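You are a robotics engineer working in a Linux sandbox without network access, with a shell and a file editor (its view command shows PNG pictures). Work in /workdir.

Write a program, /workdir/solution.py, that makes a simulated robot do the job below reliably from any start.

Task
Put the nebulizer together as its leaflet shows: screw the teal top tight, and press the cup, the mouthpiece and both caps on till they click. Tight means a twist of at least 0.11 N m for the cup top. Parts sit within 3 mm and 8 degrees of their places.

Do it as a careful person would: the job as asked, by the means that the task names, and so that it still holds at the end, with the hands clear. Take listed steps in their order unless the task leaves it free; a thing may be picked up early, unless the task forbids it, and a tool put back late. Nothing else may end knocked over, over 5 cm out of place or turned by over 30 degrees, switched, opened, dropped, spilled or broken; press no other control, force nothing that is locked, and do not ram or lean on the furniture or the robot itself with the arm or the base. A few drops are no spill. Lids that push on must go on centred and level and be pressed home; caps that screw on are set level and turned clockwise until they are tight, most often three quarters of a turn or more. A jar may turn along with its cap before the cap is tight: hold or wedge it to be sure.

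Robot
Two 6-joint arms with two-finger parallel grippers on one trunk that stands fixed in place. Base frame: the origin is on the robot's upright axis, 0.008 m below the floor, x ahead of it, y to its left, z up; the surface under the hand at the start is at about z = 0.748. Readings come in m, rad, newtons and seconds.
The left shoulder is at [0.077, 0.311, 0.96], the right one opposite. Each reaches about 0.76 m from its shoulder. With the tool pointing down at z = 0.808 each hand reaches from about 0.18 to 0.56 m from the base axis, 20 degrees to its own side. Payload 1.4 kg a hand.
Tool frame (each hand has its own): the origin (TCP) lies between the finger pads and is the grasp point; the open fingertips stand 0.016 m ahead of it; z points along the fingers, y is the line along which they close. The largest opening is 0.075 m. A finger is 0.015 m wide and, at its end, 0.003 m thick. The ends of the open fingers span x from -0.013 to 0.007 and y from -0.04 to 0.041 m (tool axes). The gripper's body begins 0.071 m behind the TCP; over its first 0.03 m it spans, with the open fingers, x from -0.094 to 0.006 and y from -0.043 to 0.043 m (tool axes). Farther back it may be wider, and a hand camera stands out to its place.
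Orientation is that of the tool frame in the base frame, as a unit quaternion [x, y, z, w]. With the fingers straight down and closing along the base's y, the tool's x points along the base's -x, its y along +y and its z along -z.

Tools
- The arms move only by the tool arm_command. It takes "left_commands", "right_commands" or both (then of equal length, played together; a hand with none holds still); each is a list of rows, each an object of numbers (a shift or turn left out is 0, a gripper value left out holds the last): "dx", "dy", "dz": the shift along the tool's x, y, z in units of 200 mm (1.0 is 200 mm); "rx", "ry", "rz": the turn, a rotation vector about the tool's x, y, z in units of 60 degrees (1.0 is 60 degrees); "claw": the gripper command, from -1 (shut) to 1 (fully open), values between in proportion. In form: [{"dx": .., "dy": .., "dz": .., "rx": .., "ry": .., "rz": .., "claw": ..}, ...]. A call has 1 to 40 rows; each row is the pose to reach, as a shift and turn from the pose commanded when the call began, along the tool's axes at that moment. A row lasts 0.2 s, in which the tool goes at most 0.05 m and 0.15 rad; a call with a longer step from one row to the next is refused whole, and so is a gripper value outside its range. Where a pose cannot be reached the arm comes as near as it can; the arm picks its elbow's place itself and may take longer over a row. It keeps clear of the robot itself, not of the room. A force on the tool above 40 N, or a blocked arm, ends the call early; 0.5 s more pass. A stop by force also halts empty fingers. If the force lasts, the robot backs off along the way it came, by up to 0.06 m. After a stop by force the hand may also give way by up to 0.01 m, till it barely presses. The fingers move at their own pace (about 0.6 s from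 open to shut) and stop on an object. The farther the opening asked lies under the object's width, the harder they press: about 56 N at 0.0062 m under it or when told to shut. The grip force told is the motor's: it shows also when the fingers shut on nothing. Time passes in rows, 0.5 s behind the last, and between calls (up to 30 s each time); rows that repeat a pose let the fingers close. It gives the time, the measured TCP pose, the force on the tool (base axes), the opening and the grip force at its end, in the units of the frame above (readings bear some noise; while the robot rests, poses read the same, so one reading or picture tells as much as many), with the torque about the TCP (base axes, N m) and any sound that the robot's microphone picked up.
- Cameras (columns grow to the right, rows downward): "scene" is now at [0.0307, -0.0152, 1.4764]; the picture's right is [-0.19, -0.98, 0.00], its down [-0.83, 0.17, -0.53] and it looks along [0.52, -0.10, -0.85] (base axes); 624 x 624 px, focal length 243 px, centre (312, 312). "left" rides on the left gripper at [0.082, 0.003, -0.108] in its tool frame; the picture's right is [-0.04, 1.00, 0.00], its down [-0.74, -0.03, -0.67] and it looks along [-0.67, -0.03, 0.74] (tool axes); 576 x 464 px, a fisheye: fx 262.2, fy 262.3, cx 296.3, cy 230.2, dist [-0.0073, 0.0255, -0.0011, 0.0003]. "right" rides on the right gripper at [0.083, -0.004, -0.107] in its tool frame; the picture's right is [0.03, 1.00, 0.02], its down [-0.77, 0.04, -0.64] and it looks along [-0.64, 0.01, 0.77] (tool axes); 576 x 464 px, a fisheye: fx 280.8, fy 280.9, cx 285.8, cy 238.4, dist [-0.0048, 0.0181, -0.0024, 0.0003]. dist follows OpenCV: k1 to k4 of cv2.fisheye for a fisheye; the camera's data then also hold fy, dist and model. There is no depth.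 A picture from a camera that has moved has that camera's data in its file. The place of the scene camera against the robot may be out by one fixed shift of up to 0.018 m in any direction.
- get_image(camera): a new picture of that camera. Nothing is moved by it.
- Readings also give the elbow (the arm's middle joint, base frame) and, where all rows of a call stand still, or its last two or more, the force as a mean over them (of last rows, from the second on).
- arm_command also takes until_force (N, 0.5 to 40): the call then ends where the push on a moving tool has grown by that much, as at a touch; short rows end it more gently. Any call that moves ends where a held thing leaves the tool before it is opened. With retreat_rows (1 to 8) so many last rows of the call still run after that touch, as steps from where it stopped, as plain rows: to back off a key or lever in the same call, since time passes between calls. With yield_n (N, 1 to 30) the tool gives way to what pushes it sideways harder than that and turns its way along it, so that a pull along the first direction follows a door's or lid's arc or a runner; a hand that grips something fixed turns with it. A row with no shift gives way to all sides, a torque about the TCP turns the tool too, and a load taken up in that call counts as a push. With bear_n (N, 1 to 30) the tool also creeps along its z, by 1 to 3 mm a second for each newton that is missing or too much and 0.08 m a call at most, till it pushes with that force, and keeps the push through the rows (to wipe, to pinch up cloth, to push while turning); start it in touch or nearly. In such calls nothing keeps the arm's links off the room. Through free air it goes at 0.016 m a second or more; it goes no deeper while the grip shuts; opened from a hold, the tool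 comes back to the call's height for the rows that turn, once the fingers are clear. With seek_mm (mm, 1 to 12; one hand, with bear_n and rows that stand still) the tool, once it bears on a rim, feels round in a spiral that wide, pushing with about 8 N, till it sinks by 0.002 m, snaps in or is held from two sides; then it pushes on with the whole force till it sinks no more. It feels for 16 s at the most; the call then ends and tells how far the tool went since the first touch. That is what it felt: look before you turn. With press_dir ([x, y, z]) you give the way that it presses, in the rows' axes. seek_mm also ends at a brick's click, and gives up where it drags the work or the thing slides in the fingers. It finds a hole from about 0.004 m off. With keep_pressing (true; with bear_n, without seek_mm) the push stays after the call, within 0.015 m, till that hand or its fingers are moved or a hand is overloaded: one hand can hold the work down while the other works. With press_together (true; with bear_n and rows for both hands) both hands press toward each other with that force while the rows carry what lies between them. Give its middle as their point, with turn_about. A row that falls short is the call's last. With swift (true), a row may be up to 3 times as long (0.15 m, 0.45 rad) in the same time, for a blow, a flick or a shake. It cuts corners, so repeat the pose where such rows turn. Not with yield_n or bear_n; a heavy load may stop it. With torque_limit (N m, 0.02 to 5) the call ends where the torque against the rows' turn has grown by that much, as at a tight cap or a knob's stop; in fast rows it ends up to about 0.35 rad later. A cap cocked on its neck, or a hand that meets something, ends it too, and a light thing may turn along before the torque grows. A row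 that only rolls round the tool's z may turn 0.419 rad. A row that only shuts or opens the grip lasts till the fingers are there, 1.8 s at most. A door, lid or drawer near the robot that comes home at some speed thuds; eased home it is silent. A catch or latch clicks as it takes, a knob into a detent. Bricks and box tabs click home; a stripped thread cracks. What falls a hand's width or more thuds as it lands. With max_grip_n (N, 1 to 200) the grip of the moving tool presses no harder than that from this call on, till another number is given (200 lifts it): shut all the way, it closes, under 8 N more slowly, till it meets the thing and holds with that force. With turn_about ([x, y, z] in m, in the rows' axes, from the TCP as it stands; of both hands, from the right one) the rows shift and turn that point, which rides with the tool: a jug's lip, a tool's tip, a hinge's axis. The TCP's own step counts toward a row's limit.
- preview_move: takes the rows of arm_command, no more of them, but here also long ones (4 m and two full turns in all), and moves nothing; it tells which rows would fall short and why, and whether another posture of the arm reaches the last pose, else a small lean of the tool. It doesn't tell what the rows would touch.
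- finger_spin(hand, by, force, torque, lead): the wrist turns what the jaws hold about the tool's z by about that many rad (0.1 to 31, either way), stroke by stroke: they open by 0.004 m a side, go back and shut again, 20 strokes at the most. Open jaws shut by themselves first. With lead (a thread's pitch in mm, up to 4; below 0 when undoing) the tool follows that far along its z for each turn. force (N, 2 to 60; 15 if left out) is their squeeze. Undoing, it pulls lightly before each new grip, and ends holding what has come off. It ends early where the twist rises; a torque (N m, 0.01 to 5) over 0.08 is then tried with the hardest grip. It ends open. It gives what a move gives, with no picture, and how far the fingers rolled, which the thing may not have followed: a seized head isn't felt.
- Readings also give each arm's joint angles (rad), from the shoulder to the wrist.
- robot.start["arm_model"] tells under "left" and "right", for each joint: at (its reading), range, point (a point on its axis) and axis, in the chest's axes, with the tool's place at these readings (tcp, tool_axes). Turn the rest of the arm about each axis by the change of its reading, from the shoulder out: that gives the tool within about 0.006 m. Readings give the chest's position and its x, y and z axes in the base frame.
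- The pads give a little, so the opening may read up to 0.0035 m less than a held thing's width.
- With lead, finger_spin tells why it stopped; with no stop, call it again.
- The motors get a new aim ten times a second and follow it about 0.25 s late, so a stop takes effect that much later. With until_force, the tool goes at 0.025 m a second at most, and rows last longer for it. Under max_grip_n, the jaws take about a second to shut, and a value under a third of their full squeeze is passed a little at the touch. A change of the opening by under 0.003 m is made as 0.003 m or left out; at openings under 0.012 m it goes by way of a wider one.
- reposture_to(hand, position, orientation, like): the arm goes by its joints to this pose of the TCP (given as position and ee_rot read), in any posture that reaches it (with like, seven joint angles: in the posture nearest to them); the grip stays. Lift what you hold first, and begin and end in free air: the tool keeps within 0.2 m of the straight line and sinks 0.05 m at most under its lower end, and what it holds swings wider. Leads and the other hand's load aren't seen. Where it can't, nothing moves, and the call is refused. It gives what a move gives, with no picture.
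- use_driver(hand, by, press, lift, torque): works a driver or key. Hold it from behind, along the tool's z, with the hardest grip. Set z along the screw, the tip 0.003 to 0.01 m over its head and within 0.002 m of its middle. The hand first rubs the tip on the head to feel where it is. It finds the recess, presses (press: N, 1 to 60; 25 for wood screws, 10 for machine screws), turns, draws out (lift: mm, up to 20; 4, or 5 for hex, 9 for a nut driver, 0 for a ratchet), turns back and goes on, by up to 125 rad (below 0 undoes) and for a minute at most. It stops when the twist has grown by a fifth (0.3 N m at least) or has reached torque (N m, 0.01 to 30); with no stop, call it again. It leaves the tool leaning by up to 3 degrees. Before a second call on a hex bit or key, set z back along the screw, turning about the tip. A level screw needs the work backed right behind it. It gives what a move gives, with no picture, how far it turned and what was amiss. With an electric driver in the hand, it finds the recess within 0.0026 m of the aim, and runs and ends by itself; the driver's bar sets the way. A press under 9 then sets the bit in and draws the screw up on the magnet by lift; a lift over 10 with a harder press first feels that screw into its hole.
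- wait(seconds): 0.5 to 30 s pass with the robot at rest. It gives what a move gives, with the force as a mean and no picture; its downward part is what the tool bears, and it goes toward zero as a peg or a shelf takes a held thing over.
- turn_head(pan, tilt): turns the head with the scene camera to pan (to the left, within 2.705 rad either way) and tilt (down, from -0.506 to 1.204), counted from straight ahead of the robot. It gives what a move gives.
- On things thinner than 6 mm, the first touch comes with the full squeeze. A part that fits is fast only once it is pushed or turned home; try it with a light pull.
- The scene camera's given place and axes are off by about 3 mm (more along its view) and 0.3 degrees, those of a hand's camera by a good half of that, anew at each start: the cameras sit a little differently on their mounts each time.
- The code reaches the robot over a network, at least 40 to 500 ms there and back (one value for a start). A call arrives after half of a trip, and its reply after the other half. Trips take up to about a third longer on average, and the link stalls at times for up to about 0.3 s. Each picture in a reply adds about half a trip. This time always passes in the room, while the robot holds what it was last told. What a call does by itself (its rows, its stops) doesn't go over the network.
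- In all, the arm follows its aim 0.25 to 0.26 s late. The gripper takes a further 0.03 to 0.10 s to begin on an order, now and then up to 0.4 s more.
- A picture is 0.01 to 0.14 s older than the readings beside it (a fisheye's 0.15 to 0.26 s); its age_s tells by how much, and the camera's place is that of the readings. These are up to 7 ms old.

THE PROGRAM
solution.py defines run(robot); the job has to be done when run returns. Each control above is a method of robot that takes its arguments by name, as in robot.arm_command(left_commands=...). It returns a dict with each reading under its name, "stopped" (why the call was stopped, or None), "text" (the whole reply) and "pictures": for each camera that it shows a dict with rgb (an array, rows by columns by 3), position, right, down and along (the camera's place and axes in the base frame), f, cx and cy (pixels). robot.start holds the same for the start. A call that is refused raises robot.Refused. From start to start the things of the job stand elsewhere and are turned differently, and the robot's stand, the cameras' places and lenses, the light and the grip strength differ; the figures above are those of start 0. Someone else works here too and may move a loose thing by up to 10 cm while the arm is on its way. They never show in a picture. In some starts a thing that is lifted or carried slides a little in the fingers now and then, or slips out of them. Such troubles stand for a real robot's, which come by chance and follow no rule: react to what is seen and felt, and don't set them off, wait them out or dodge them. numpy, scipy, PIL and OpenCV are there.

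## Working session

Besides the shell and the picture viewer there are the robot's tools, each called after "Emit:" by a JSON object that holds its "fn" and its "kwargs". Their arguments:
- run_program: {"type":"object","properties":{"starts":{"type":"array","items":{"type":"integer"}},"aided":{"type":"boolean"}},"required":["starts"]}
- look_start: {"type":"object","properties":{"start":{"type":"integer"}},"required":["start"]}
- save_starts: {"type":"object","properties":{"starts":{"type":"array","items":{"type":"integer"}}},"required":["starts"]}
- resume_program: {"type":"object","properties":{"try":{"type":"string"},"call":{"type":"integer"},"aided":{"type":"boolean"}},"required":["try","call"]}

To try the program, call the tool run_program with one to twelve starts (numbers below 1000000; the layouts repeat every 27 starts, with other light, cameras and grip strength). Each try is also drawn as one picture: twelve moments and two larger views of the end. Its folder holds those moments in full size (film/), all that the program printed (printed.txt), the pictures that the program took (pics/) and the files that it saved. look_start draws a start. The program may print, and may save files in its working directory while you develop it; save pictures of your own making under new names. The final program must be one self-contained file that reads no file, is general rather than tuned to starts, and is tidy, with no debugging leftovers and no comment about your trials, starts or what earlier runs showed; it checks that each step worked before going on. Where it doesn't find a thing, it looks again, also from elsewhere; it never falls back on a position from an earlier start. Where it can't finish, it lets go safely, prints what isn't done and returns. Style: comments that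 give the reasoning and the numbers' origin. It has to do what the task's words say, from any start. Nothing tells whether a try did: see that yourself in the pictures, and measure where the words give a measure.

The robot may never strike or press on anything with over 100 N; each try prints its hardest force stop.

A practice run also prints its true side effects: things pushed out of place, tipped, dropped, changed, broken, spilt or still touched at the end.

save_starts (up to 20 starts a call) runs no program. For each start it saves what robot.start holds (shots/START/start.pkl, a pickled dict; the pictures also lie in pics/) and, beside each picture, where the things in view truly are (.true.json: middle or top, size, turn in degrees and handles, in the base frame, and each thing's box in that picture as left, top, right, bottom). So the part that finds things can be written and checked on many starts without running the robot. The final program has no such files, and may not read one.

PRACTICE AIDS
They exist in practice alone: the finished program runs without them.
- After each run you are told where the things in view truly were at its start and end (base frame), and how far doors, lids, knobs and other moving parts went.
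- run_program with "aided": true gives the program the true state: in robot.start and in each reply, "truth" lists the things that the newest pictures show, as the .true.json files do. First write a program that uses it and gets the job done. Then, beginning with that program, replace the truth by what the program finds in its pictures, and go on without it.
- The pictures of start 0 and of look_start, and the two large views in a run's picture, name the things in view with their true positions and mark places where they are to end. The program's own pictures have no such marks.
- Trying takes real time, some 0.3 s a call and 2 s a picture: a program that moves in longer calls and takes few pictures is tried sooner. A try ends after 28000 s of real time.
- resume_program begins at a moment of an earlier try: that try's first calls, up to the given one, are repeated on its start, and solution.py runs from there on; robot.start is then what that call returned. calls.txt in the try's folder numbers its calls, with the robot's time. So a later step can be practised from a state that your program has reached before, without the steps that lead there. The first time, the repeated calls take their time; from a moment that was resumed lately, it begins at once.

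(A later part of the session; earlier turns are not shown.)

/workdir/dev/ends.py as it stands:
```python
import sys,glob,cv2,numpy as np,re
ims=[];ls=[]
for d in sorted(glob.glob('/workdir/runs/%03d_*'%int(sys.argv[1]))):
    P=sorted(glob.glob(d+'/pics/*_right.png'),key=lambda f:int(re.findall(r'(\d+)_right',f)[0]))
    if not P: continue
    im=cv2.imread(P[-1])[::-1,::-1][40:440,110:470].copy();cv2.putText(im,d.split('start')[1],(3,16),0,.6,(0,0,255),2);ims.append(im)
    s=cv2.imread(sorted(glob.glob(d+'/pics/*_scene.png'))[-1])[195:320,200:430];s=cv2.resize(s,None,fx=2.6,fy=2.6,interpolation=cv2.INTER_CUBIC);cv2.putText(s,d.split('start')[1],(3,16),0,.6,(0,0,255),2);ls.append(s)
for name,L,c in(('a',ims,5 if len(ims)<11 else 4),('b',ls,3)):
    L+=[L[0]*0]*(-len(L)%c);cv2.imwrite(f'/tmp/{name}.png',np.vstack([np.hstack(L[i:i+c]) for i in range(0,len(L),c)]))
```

View /tmp/c.png

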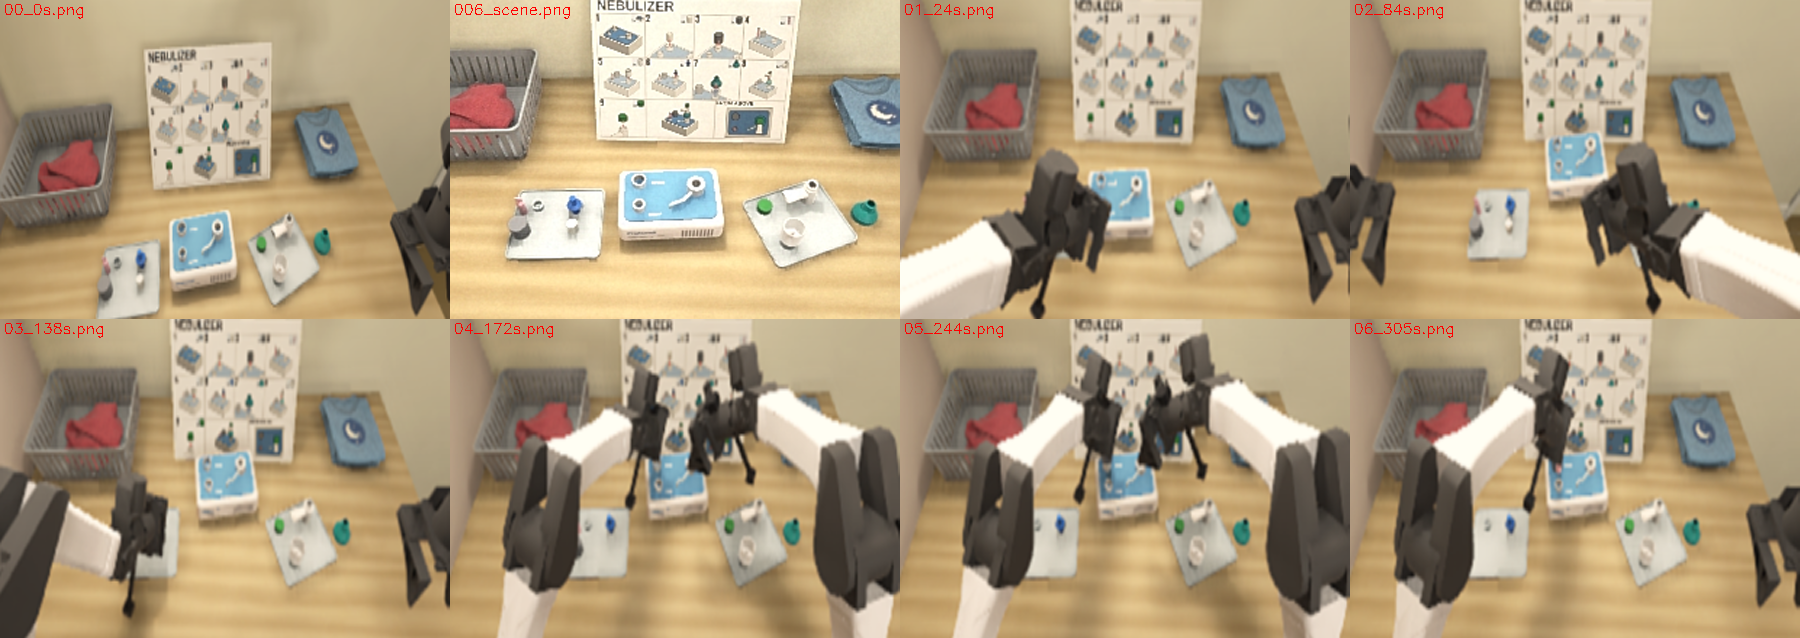

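View /tmp/a.png

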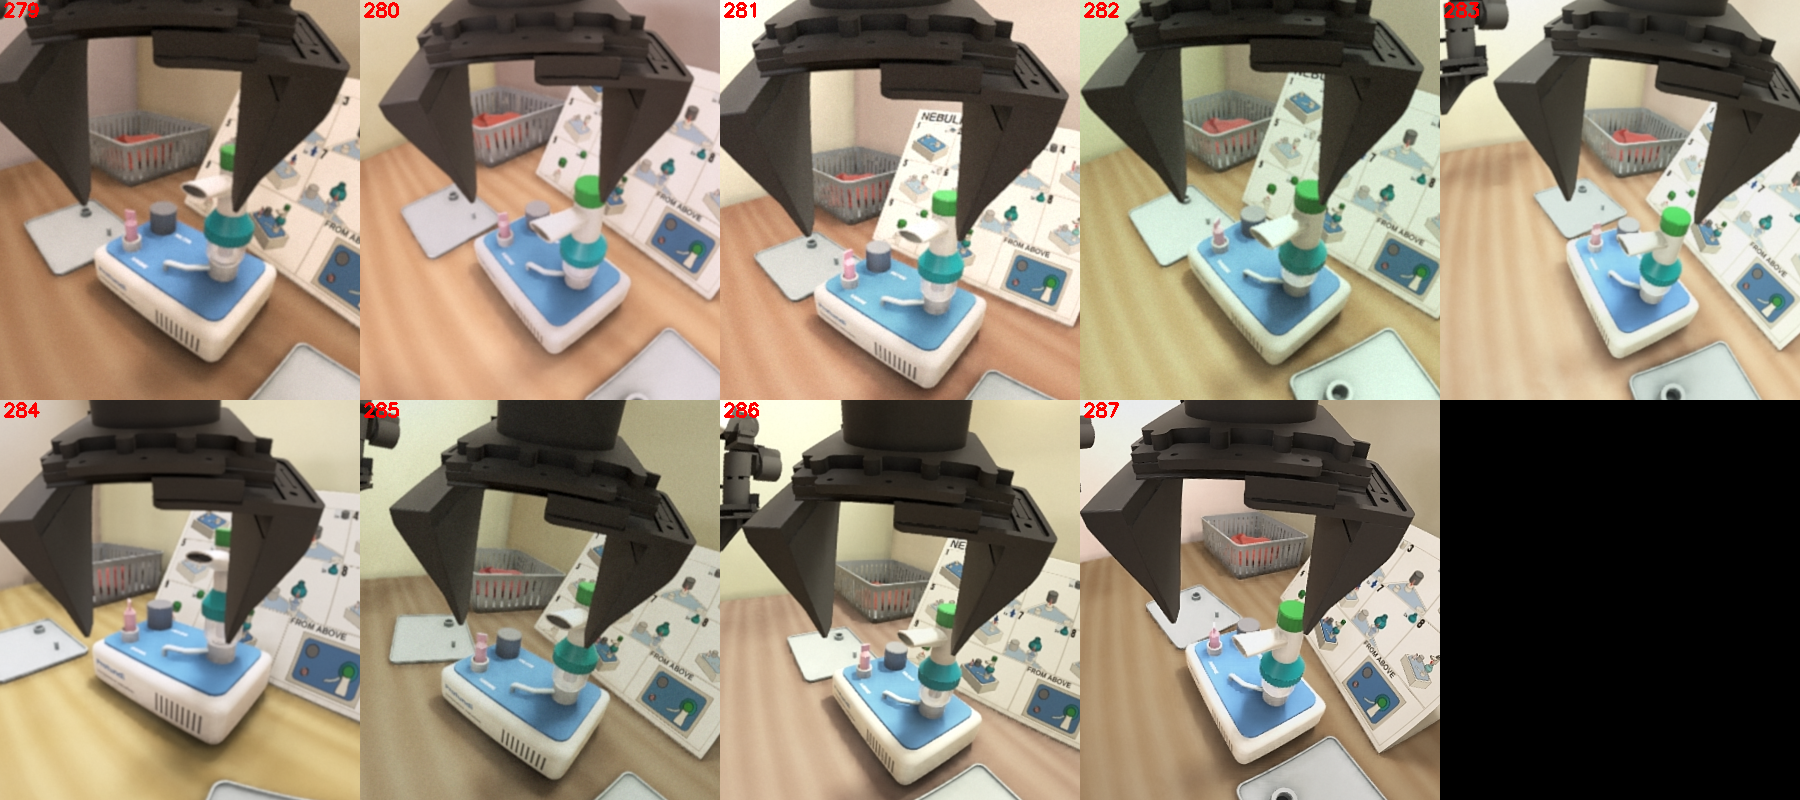

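Emit:
{"fn": "run_program", "kwargs": {"starts": [288,289,290,291,292,293,294,295,296]}}

```text
start 288: the program ran to its end; ended at 880 s after 586 calls; force stops 0; side effects: none; picture: runs/047_start288/film.png
truly, at the start (base frame, m): nebulizer compressor middle [0.525, -0.048, 0.783], turned -81.0 degrees; air filter middle [0.473, 0.192, 0.761], turned -12.0 degrees; saline vial middle [0.459, 0.309, 0.768], turned 127.0 degrees; mist baffle middle [0.524, 0.164, 0.77], turned -154.0 degrees; filter cap middle [0.443, 0.263, 0.764], turned 69.0 degrees; medicine cup middle [0.471, -0.216, 0.776], turned -86.0 degrees; cup top middle [0.468, -0.373, 0.764], turned -98.0 degrees; mouthpiece middle [0.541, -0.269, 0.772], turned -176.0 degrees; valve cap middle [0.546, -0.205, 0.756], turned -96.0 degrees; nebulizer filter tray middle [0.489, 0.215, 0.753], turned -88.0 degrees; nebulizer cup tray middle [0.505, -0.253, 0.755], turned -86.0 degrees
truly, at the end (base frame, m): nebulizer compressor middle [0.591, -0.052, 0.783], turned -79.0 degrees; saline vial middle [0.556, -0.006, 0.825], turned 95.0 degrees; mist baffle middle [0.607, -0.094, 0.847], turned 172.0 degrees; filter cap middle [0.605, 0.004, 0.816], turned 33.0 degrees; medicine cup middle [0.607, -0.094, 0.831], turned -77.0 degrees; cup top middle [0.607, -0.094, 0.867], turned -164.0 degrees; mouthpiece middle [0.588, -0.098, 0.896], turned -77.0 degrees; valve cap middle [0.607, -0.094, 0.919], turned -71.0 degrees; nebulizer cup tray middle [0.505, -0.253, 0.755], turned -86.0 degrees; nebulizer filter tray middle [0.489, 0.215, 0.753], turned -88.0 degrees
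air filter: the compressor is no longer where it was
The nebulizer is assembled.

start 289: the program ran to its end; ended at 824 s after 591 calls; force stops 0; side effects: none; picture: runs/047_start289/film.png
truly, at the start (base frame, m): nebulizer compressor middle [0.533, 0.002, 0.772], turned -110.0 degrees; air filter middle [0.471, 0.214, 0.748], turned 148.0 degrees; saline vial middle [0.52, 0.228, 0.76], turned 150.0 degrees; mist baffle middle [0.557, 0.203, 0.758], turned -80.0 degrees; filter cap middle [0.477, 0.308, 0.751], turned -92.0 degrees; medicine cup middle [0.452, -0.189, 0.765], turned -41.0 degrees; cup top middle [0.45, -0.256, 0.756], turned 153.0 degrees; mouthpiece middle [0.503, -0.272, 0.76], turned 163.0 degrees; valve cap middle [0.539, -0.208, 0.743], turned 161.0 degrees; nebulizer cup tray middle [0.473, -0.241, 0.742], turned -107.0 degrees; nebulizer filter tray middle [0.505, 0.244, 0.74], turned -86.0 degrees
truly, at the end (base frame, m): nebulizer compressor middle [0.533, 0.002, 0.772], turned -110.0 degrees; saline vial middle [0.527, 0.066, 0.819], turned 144.0 degrees; mist baffle middle [0.523, -0.046, 0.843], turned -101.0 degrees; filter cap middle [0.578, 0.047, 0.81], turned -114.0 degrees; medicine cup middle [0.524, -0.047, 0.826], turned -28.0 degrees; cup top middle [0.524, -0.047, 0.866], turned -69.0 degrees; mouthpiece middle [0.504, -0.039, 0.898], turned -112.0 degrees; valve cap middle [0.524, -0.047, 0.923], turned 169.0 degrees; nebulizer cup tray middle [0.468, -0.241, 0.742], turned -107.0 degrees; nebulizer filter tray middle [0.503, 0.245, 0.74], turned -87.0 degrees
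The nebulizer is assembled.

start 290: the program ran to its end; ended at 941 s after 618 calls; force stops 0; side effects: none; picture: runs/047_start290/film.png
truly, at the start (base frame, m): nebulizer compressor middle [0.54, 0.02, 0.769], turned -107.0 degrees; air filter middle [0.551, 0.237, 0.747], turned 70.0 degrees; saline vial middle [0.615, 0.342, 0.758], turned -150.0 degrees; mist baffle middle [0.606, 0.259, 0.756], turned -132.0 degrees; filter cap middle [0.561, 0.305, 0.75], turned -126.0 degrees; medicine cup middle [0.451, -0.122, 0.762], turned -104.0 degrees; cup top middle [0.425, -0.294, 0.751], turned 63.0 degrees; mouthpiece middle [0.502, -0.195, 0.758], turned 166.0 degrees; valve cap middle [0.514, -0.115, 0.742], turned 64.0 degrees; nebulizer cup tray middle [0.472, -0.168, 0.741], turned -104.0 degrees
truly, at the end (base frame, m): nebulizer compressor middle [0.54, 0.02, 0.769], turned -107.0 degrees; saline vial middle [0.531, 0.077, 0.811], turned 165.0 degrees; mist baffle middle [0.534, -0.025, 0.834], turned -166.0 degrees; filter cap middle [0.579, 0.063, 0.803], turned -140.0 degrees; medicine cup middle [0.534, -0.025, 0.818], turned -106.0 degrees; cup top middle [0.534, -0.025, 0.854], turned -60.0 degrees; mouthpiece middle [0.516, -0.019, 0.883], turned -107.0 degrees; valve cap middle [0.535, -0.024, 0.906], turned -11.0 degrees; nebulizer cup tray middle [0.468, -0.17, 0.741], turned -103.0 degrees; nebulizer filter tray middle [0.576, 0.285, 0.739], turned -104.0 degrees; folded blue pajama top middle [0.671, -0.495, 0.762], turned -103.0 degrees
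valve cap: the valve cap is no longer where it was
The nebulizer is assembled.

start 291: the program ran to its end; ended at 1039 s after 645 calls; force stops 0; side effects: none; picture: runs/047_start291/film.png
truly, at the start (base frame, m): nebulizer compressor middle [0.545, -0.029, 0.785], turned -107.0 degrees; air filter middle [0.551, 0.18, 0.762], turned -104.0 degrees; saline vial middle [0.57, 0.269, 0.774], turned -71.0 degrees; mist baffle middle [0.587, 0.224, 0.772], turned 98.0 degrees; filter cap middle [0.532, 0.214, 0.765], turned -59.0 degrees; medicine cup middle [0.451, -0.211, 0.769], turned 131.0 degrees; cup top middle [0.471, -0.362, 0.766], turned 159.0 degrees; mouthpiece middle [0.498, -0.251, 0.773], turned 161.0 degrees; valve cap middle [0.529, -0.175, 0.758], turned 45.0 degrees; nebulizer cup tray middle [0.47, -0.221, 0.756], turned -109.0 degrees
truly, at the end (base frame, m): nebulizer compressor middle [0.545, -0.029, 0.785], turned -107.0 degrees; saline vial middle [0.536, 0.029, 0.827], turned -90.0 degrees; mist baffle middle [0.539, -0.074, 0.85], turned 80.0 degrees; filter cap middle [0.584, 0.014, 0.819], turned -89.0 degrees; medicine cup middle [0.539, -0.074, 0.834], turned 140.0 degrees; cup top middle [0.539, -0.074, 0.871], turned 66.0 degrees; mouthpiece middle [0.52, -0.069, 0.9], turned -107.0 degrees; valve cap middle [0.539, -0.074, 0.924], turned 26.0 degrees; nebulizer cup tray middle [0.469, -0.222, 0.756], turned -110.0 degrees; nebulizer filter tray middle [0.577, 0.222, 0.755], turned -95.0 degrees
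The nebulizer is assembled.

start 292: the program ran to its end; ended at 967 s after 605 calls; force stops 0; side effects: none; picture: runs/047_start292/film.png
truly, at the start (base frame, m): nebulizer compressor middle [0.596, -0.041, 0.779], turned -74.0 degrees; air filter middle [0.5, 0.188, 0.756], turned -106.0 degrees; saline vial middle [0.549, 0.234, 0.768], turned 1.0 degrees; mist baffle middle [0.556, 0.199, 0.766], turned 85.0 degrees; filter cap middle [0.495, 0.274, 0.759], turned 53.0 degrees; medicine cup middle [0.542, -0.213, 0.772], turned -92.0 degrees; cup top middle [0.543, -0.278, 0.764], turned -158.0 degrees; mouthpiece middle [0.611, -0.279, 0.767], turned 177.0 degrees; valve cap middle [0.623, -0.21, 0.751], turned -38.0 degrees; nebulizer filter tray middle [0.521, 0.221, 0.748], turned -81.0 degrees
truly, at the end (base frame, m): nebulizer compressor middle [0.596, -0.041, 0.779], turned -74.0 degrees; saline vial middle [0.554, 0.005, 0.825], turned 20.0 degrees; mist baffle middle [0.617, -0.085, 0.849], turned 55.0 degrees; filter cap middle [0.606, 0.02, 0.816], turned 23.0 degrees; medicine cup middle [0.618, -0.085, 0.832], turned -73.0 degrees; cup top middle [0.618, -0.085, 0.871], turned -127.0 degrees; mouthpiece middle [0.597, -0.091, 0.902], turned -75.0 degrees; valve cap middle [0.618, -0.085, 0.928], turned -67.0 degrees; nebulizer filter tray middle [0.521, 0.221, 0.748], turned -81.0 degrees; nebulizer cup tray middle [0.571, -0.258, 0.749], turned -93.0 degrees
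The nebulizer is assembled.

start 293: the program ran to its end; ended at 970 s after 675 calls; force stops 0; side effects: none; picture: runs/047_start293/film.png
truly, at the start (base frame, m): nebulizer compressor middle [0.554, -0.083, 0.787], turned -75.0 degrees; air filter middle [0.498, 0.109, 0.762], turned -79.0 degrees; saline vial middle [0.525, 0.222, 0.775], turned -155.0 degrees; mist baffle middle [0.54, 0.142, 0.773], turned -159.0 degrees; filter cap middle [0.497, 0.189, 0.766], turned -71.0 degrees; medicine cup middle [0.488, -0.27, 0.779], turned -82.0 degrees; cup top middle [0.584, -0.422, 0.767], turned -126.0 degrees; mouthpiece middle [0.572, -0.324, 0.775], turned -172.0 degrees; valve cap middle [0.575, -0.255, 0.757], turned 94.0 degrees; nebulizer cup tray middle [0.53, -0.309, 0.756], turned -82.0 degrees; nebulizer filter tray middle [0.527, 0.16, 0.754], turned -79.0 degrees
truly, at the end (base frame, m): nebulizer compressor middle [0.554, -0.083, 0.787], turned -75.0 degrees; saline vial middle [0.511, -0.034, 0.835], turned -170.0 degrees; mist baffle middle [0.576, -0.13, 0.861], turned -143.0 degrees; filter cap middle [0.565, -0.019, 0.826], turned -101.0 degrees; medicine cup middle [0.576, -0.13, 0.843], turned -70.0 degrees; cup top middle [0.576, -0.13, 0.884], turned 152.0 degrees; mouthpiece middle [0.555, -0.135, 0.917], turned -75.0 degrees; valve cap middle [0.577, -0.129, 0.943], turned 95.0 degrees; nebulizer cup tray middle [0.524, -0.309, 0.756], turned -82.0 degrees; nebulizer filter tray middle [0.527, 0.16, 0.754], turned -79.0 degrees
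mist baffle: the fingers missed the mist baffle
The nebulizer is assembled.

start 294: the program ran to its end; ended at 1209 s after 704 calls; force stops 0; side effects: none; picture: runs/047_start294/film.png
truly, at the start (base frame, m): nebulizer compressor middle [0.555, 0.002, 0.779], turned -91.0 degrees; air filter middle [0.497, 0.191, 0.756], turned -30.0 degrees; saline vial middle [0.519, 0.238, 0.768], turned 2.0 degrees; mist baffle middle [0.529, 0.165, 0.766], turned 165.0 degrees; filter cap middle [0.495, 0.265, 0.759], turned 48.0 degrees; medicine cup middle [0.527, -0.205, 0.763], turned 50.0 degrees; cup top middle [0.507, -0.288, 0.764], turned -65.0 degrees; mouthpiece middle [0.572, -0.267, 0.768], turned -176.0 degrees; valve cap middle [0.564, -0.191, 0.751], turned 46.0 degrees; nebulizer cup tray middle [0.531, -0.251, 0.749], turned -84.0 degrees; nebulizer filter tray middle [0.528, 0.212, 0.748], turned -86.0 degrees
truly, at the end (base frame, m): nebulizer compressor middle [0.555, 0.002, 0.779], turned -91.0 degrees; saline vial middle [0.529, 0.058, 0.825], turned -27.0 degrees; mist baffle middle [0.563, -0.046, 0.849], turned 148.0 degrees; filter cap middle [0.582, 0.058, 0.816], turned 29.0 degrees; medicine cup middle [0.563, -0.046, 0.832], turned 136.0 degrees; cup top middle [0.563, -0.046, 0.871], turned -54.0 degrees; mouthpiece middle [0.542, -0.046, 0.902], turned -91.0 degrees; valve cap middle [0.563, -0.046, 0.928], turned 15.0 degrees; nebulizer cup tray middle [0.527, -0.25, 0.749], turned -83.0 degrees; nebulizer filter tray middle [0.528, 0.212, 0.748], turned -86.0 degrees
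filter cap: the compressor is no longer where it was
The nebulizer is assembled.

start 295: the program ran to its end; ended at 934 s after 596 calls; force stops 0; side effects: none; picture: runs/047_start295/film.png
truly, at the start (base frame, m): nebulizer compressor middle [0.521, -0.087, 0.789], turned -93.0 degrees; air filter middle [0.482, 0.142, 0.766], turned 99.0 degrees; saline vial middle [0.521, 0.174, 0.778], turned -112.0 degrees; mist baffle middle [0.57, 0.103, 0.776], turned 164.0 degrees; filter cap middle [0.512, 0.25, 0.769], turned 118.0 degrees; medicine cup middle [0.43, -0.24, 0.782], turned -114.0 degrees; cup top middle [0.407, -0.33, 0.774], turned 119.0 degrees; mouthpiece middle [0.472, -0.325, 0.777], turned 156.0 degrees; valve cap middle [0.485, -0.246, 0.761], turned -125.0 degrees; nebulizer cup tray middle [0.445, -0.292, 0.759], turned -114.0 degrees; nebulizer filter tray middle [0.539, 0.175, 0.758], turned -107.0 degrees
truly, at the end (base frame, m): nebulizer compressor middle [0.521, -0.087, 0.789], turned -93.0 degrees; saline vial middle [0.496, -0.03, 0.834], turned -134.0 degrees; mist baffle middle [0.526, -0.134, 0.858], turned 131.0 degrees; filter cap middle [0.55, -0.032, 0.826], turned 100.0 degrees; medicine cup middle [0.527, -0.135, 0.842], turned -102.0 degrees; cup top middle [0.527, -0.135, 0.88], turned -53.0 degrees; mouthpiece middle [0.506, -0.134, 0.911], turned -92.0 degrees; valve cap middle [0.527, -0.134, 0.936], turned -127.0 degrees; nebulizer cup tray middle [0.442, -0.292, 0.759], turned -113.0 degrees; nebulizer filter tray middle [0.539, 0.175, 0.758], turned -107.0 degrees
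The nebulizer is assembled.

start 296: the program ran to its end; ended at 894 s after 601 calls; force stops 0; side effects: none; picture: runs/047_start296/film.png
truly, at the start (base frame, m): nebulizer compressor middle [0.512, -0.145, 0.786], turned -96.0 degrees; air filter middle [0.48, 0.059, 0.762], turned -101.0 degrees; saline vial middle [0.506, 0.083, 0.774], turned -20.0 degrees; mist baffle middle [0.535, 0.031, 0.772], turned -19.0 degrees; filter cap middle [0.522, 0.159, 0.765], turned -67.0 degrees; medicine cup middle [0.424, -0.342, 0.769], turned 146.0 degrees; cup top middle [0.39, -0.48, 0.766], turned 176.0 degrees; mouthpiece middle [0.485, -0.373, 0.774], turned 178.0 degrees; valve cap middle [0.474, -0.291, 0.756], turned -154.0 degrees; nebulizer cup tray middle [0.447, -0.351, 0.755], turned -92.0 degrees; nebulizer leaflet middle [0.731, -0.21, 0.877], turned -98.0 degrees
truly, at the end (base frame, m): nebulizer compressor middle [0.512, -0.146, 0.786], turned -96.0 degrees; saline vial middle [0.49, -0.086, 0.832], turned -40.0 degrees; mist baffle middle [0.514, -0.195, 0.857], turned -40.0 degrees; filter cap middle [0.545, -0.092, 0.823], turned -88.0 degrees; medicine cup middle [0.515, -0.195, 0.839], turned 174.0 degrees; cup top middle [0.515, -0.195, 0.879], turned 116.0 degrees; mouthpiece middle [0.494, -0.193, 0.911], turned -95.0 degrees; valve cap middle [0.516, -0.195, 0.937], turned 169.0 degrees; nebulizer cup tray middle [0.445, -0.35, 0.755], turned -92.0 degrees
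The nebulizer is assembled.
```

```bash
cd /workdir; md5sum solution.py runs/047_start296/solution.py runs/045_start270/solution.py; python3 dev/ends.py 47; cat dev/seq.py; for d in runs/046_start285 runs/046_start286 runs/047_start288 runs/047_start290 runs/047_start293 runs/047_start294; do echo "## $d"; ls $d/pics | grep png | sed -E 's/_(l|r|s)[a-z]*.png/\1/' | tr '\n' ' ' | cut -c100-; echo; done
```

```text
0c591e46975f062ec0d2f9f8807d670d  solution.py
0c591e46975f062ec0d2f9f8807d670d  runs/047_start296/solution.py
0c591e46975f062ec0d2f9f8807d670d  runs/045_start270/solution.py
# seq.py DIR from to [scale] [cols]
import sys,glob,cv2,numpy as np,os
P=sorted((int(os.path.basename(f).split('_')[0]),f) for f in glob.glob(f'/workdir/runs/{sys.argv[1]}/pics/*.png'));sc=float(sys.argv[4]);c=int(sys.argv[5]);L=[]
for n,f in P:
    if int(sys.argv[2])<=n<=int(sys.argv[3]):
        im=cv2.imread(f);im=im[80:544,24:600] if 'scene' in f else im[::-1,::-1]
        im=cv2.resize(im,None,fx=sc,fy=sc,interpolation=cv2.INTER_AREA);cv2.putText(im,os.path.basename(f)[:-4],(3,14),0,.5,(0,255,255),1);L.append(im)
L+=[L[0]*0]*(-len(L)%c);cv2.imwrite('/tmp/a.png',np.vstack([np.hstack(L[i:i+c]) for i in range(0,len(L),c)]))
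## runs/046_start285
 047r 049r 054l 065l 082r 083l 084r 088l 089r 095l 096r 117l 118r 127l 128r 133l 146l 159r 160l 161r 165l 166r 172l 173r 189l 190r 204l 205r 210l 217l 228r 229l 230r 235l 236r 239l 240r 254l 255r 264l 265r 270r 276r 288l 289r 290l 298r 299l 309r 310l 316r 317l 331r 332l 336l 343l 355r 356l 357r 360l 361r 368l 369r 386l 387r 396l 397r 401r 406r 418l 419r 420l 424r 425l 427r 428l 441r 442l 448r 457r 466r 479r 487r 495r 502r 513r 527r 530r 538r 553l 554r 555l 559r 560l 566r 567l 574r 575l 589r 590l 594r 598l 602r 604r 606r 608r 611r 620l 624r 626r 628r 630r 633r 641r 653l 654r 655l 661r 662l 665r 666l 680r 681l 693r 694l 699r 701r 

## runs/046_start286
 048r 051r 056l 064l 076r 077l 078r 083l 084r 086l 087r 098l 099r 108l 109r 114l 122l 133r 134l 135r 138l 139r 143l 144r 156l 158r 172l 173r 178l 186l 199r 200l 201r 206l 207r 210l 211r 222l 223r 232l 233r 238r 245r 258l 259r 260l 263r 264l 268r 269l 282r 283l 298r 299l 304l 310l 324r 325l 326r 330l 331r 336l 337r 348l 349r 357l 358r 363l 370l 382r 383l 384r 388l 389r 396l 397r 410l 411r 418l 427l 435l 445l 452l 458l 465l 472l 485l 489r 498r 526l 530r 533r 535r 537r 539r 541r 543r 547r 555r 566l 567r 568l 573r 574l 579r 580l 590r 591l 601r 602l 606l 619l 630r 631l 632r 636l 637r 639l 640r 649l 650r 665l 666r 670r 677r 689l 690r 691l 695r 696l 699r 700l 711r 712l 724r 725l 729r 731r 

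## runs/047_start288
 046r 049r 053r 060r 074l 080l 085l 087r 088l 091r 092l 096r 097l 108r 109l 116r 117l 122l 127l 140r 141l 142r 146l 147r 152l 153r 168l 169r 182l 183r 188l 195l 206r 207l 208r 213l 214r 221l 222r 234l 235r 244l 245r 250r 256r 274l 275r 276l 280r 281l 285r 286l 297r 298l 312r 313l 317r 324r 335l 336r 337l 342r 343l 348r 349l 358r 359l 368r 369l 374r 379r 391l 392r 393l 397r 398l 401r 402l 407r 408l 415r 422r 432r 438r 447r 455r 462r 473r 482r 490r 502r 506r 513r 527l 528r 529l 534r 535l 539r 540l 550r 551l 564r 565l 569r 586l 587r 588l 592r 593l 596r 597l 609r 610l 623r 624l 628r 630r 

## runs/047_start290
 046r 048r 053l 059l 072r 073l 074r 077l 078r 087l 088r 099l 100r 107l 108r 113l 119l 131r 132l 133r 137l 138r 141l 142r 154l 155r 168l 169r 174l 182l 193r 195l 196r 201l 202r 207l 208r 219l 220r 229l 230r 235r 240r 252l 253r 254l 258r 259l 263r 264l 275r 276l 289r 290l 294l 307l 323r 324l 325r 329l 330r 333l 334r 345l 346r 356l 357r 361r 369r 381l 382r 383l 388r 389l 392r 393l 399r 400l 407r 415r 422r 430r 442r 451r 458r 466r 474r 488r 491r 498r 512l 513r 514l 518r 519l 525r 526l 538r 539l 552r 553l 557r 566r 576l 580r 582r 584r 586r 590r 601r 613l 614r 615l 620r 621l 624r 625l 641r 642l 654r 655l 659r 661r 

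## runs/047_start293
 045r 047r 051r 058r 105r 107r 109r 114l 120l 131r 132l 133r 137l 138r 144l 145r 154l 155r 164l 165r 170l 177l 188r 189l 190r 193l 194r 198l 199r 214l 215r 228l 229r 233l 243l 255r 256l 257r 260l 261r 264l 265r 273l 274r 284l 285r 290r 297r 309l 310r 311l 316r 317l 322r 323l 340r 341l 356r 357l 362r 370r 390r 393l 395l 398l 400l 405r 413r 429l 430r 431l 435r 436l 439r 440l 449r 450l 459r 460l 465r 471r 485l 486r 487l 491r 492l 496r 497l 504r 505l 511r 519r 526r 534r 542r 551r 558r 565r 572r 578r 594r 597r 603r 620l 621r 622l 625r 626l 628r 629l 643r 644l 657r 658l 663r 677l 678r 679l 683r 684l 687r 688l 698r 699l 712r 713l 717r 719r 

## runs/047_start294
 047r 050r 055l 061l 073r 074l 075r 080l 081r 084l 085r 097l 098r 107l 108r 113l 118l 131r 137r 142r 143l 144r 150l 151r 154l 155r 168l 169r 182l 183r 187l 196l 207r 208l 209r 213l 214r 219l 220r 233l 234r 244l 245r 250r 257r 302r 304r 307r 312l 322l 337r 338l 339r 343l 344r 346l 347r 362l 363r 372l 373r 378r 385r 400r 405l 411l 426r 427l 428r 432l 433r 438l 439r 448l 449r 458l 459r 464r 471r 482l 483r 484l 489r 490l 498r 499l 508r 509l 515r 525r 533r 541r 551r 563r 570r 577r 585r 597r 600r 602r 604r 606r 609r 611r 613r 616r 625r 642l 643r 644l 647r 648l 651r 652l 670r 671l 685r 686l 690r 698r 709l 710r 711l 714r 715l 722r 723l 733r 734l 746r 747l 751r 753r 
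```

View /tmp/a.png

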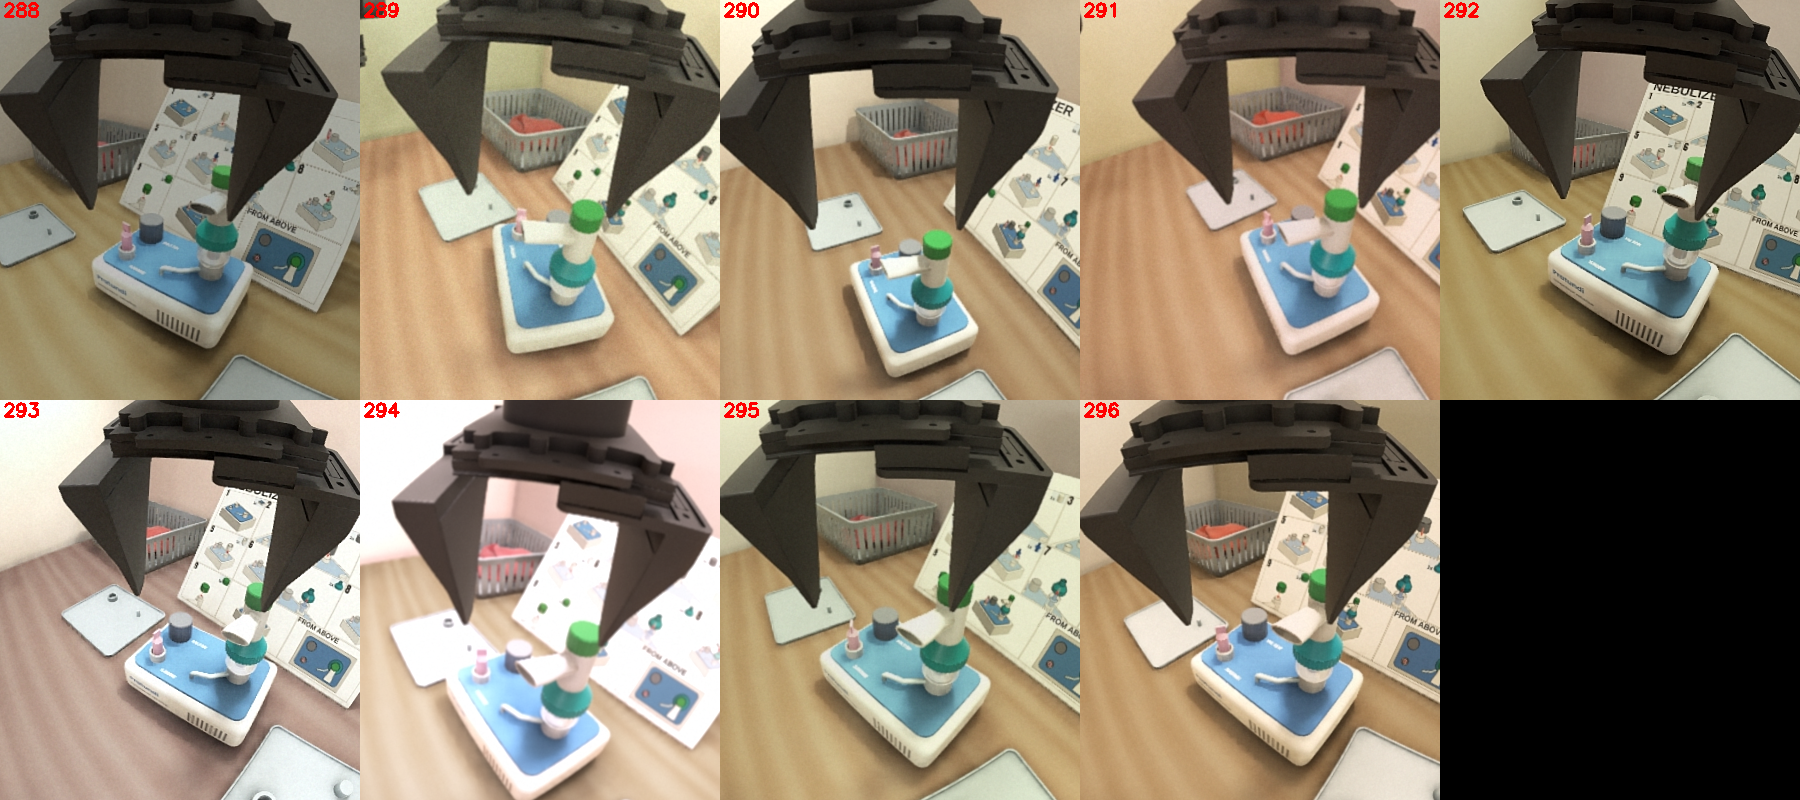

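```bash
cd /workdir; python3 - <<'EOF'
import glob,cv2,numpy as np
R=[('046_start285',['594_right','604_right','611_right','626_right','633_right']),
('046_start286',['489_right','498_right','533_right','541_right','547_right']),
('047_start290',['557_right','566_right','582_right','590_right','601_right']),
('047_start293',['362_right','370_right','395_right','405_right','413_right'])]
rows=[]
for d,L in R:
    ims=[]
    for n in L:
        im=cv2.imread(f'runs/{d}/pics/{n}.png')[::-1,::-1];im=cv2.resize(im,None,fx=.62,fy=.62,interpolation=cv2.INTER_AREA);cv2.putText(im,d[-3:]+' '+n,(3,14),0,.5,(0,255,255),1);ims.append(im)
    rows.append(np.hstack(ims))
cv2.imwrite('/tmp/c.png',np.vstack(rows))
EOF
```

```text
[ WARN:0@0.206] global loadsave.cpp:275 findDecoder imread_('runs/047_start293/pics/395_right.png'): can't open/read file: check file path/integrity
Traceback (most recent call last):
  File "<stdin>", line 10, in <module>
TypeError: 'NoneType' object is not subscriptable
```

View /tmp/c.png

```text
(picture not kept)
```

```bash
cd /workdir; python3 - <<'EOF'
import glob,cv2,numpy as np
R=[('046_start285',[530,594,604,611,633]),
('046_start286',[489,498,533,541,547]),
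('047_start290',[491,566,582,590,601]),
('047_start293',[362,370,395,405,413])]
rows=[]
for d,L in R:
    ims=[]
    for n in L:
        f=glob.glob(f'runs/{d}/pics/{n}_*.png')[0]
        im=cv2.imread(f)[::-1,::-1];im=cv2.resize(im,None,fx=.62,fy=.62,interpolation=cv2.INTER_AREA);cv2.putText(im,d[-3:]+' '+f.split('/')[-1][:-4],(3,14),0,.5,(0,255,255),1);ims.append(im)
    rows.append(np.hstack(ims))
cv2.imwrite('/tmp/d.png',np.vstack(rows))
EOF
```

```text
(no output)
```

View /tmp/d.png

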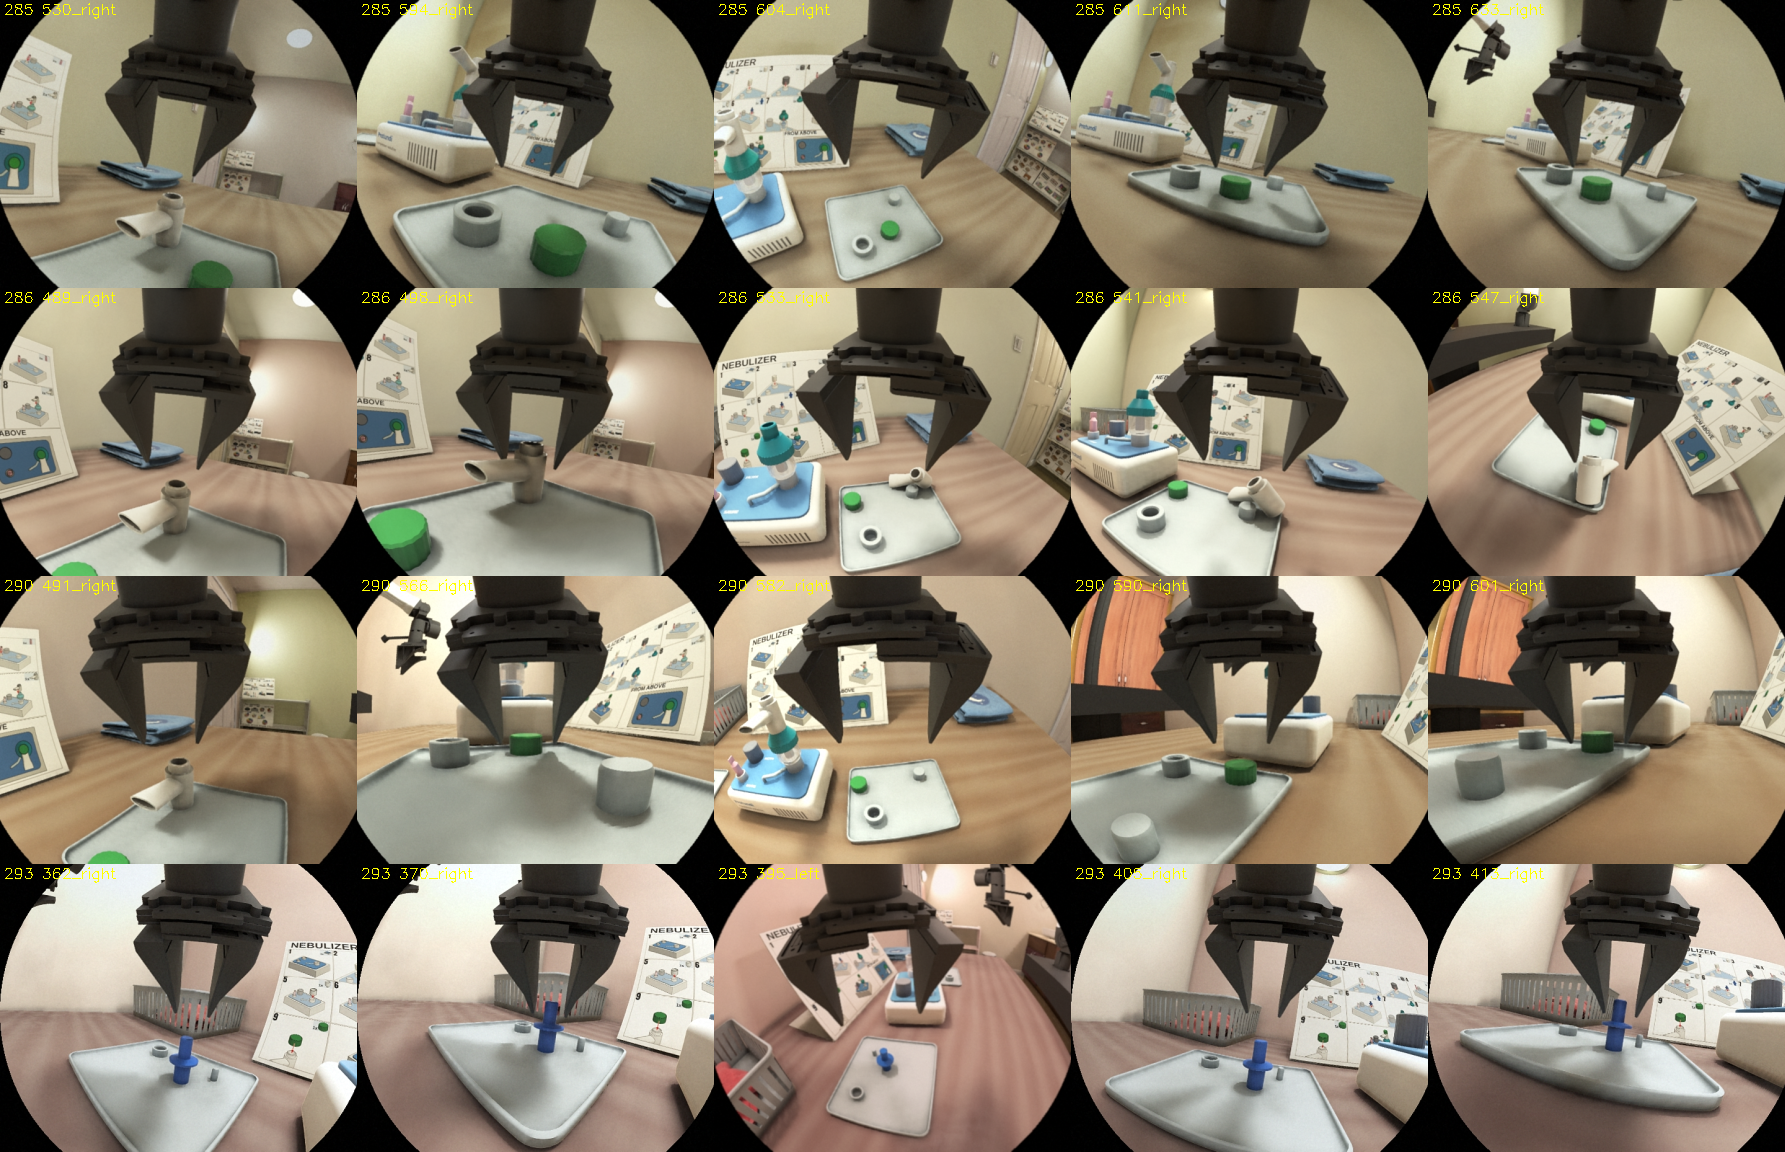

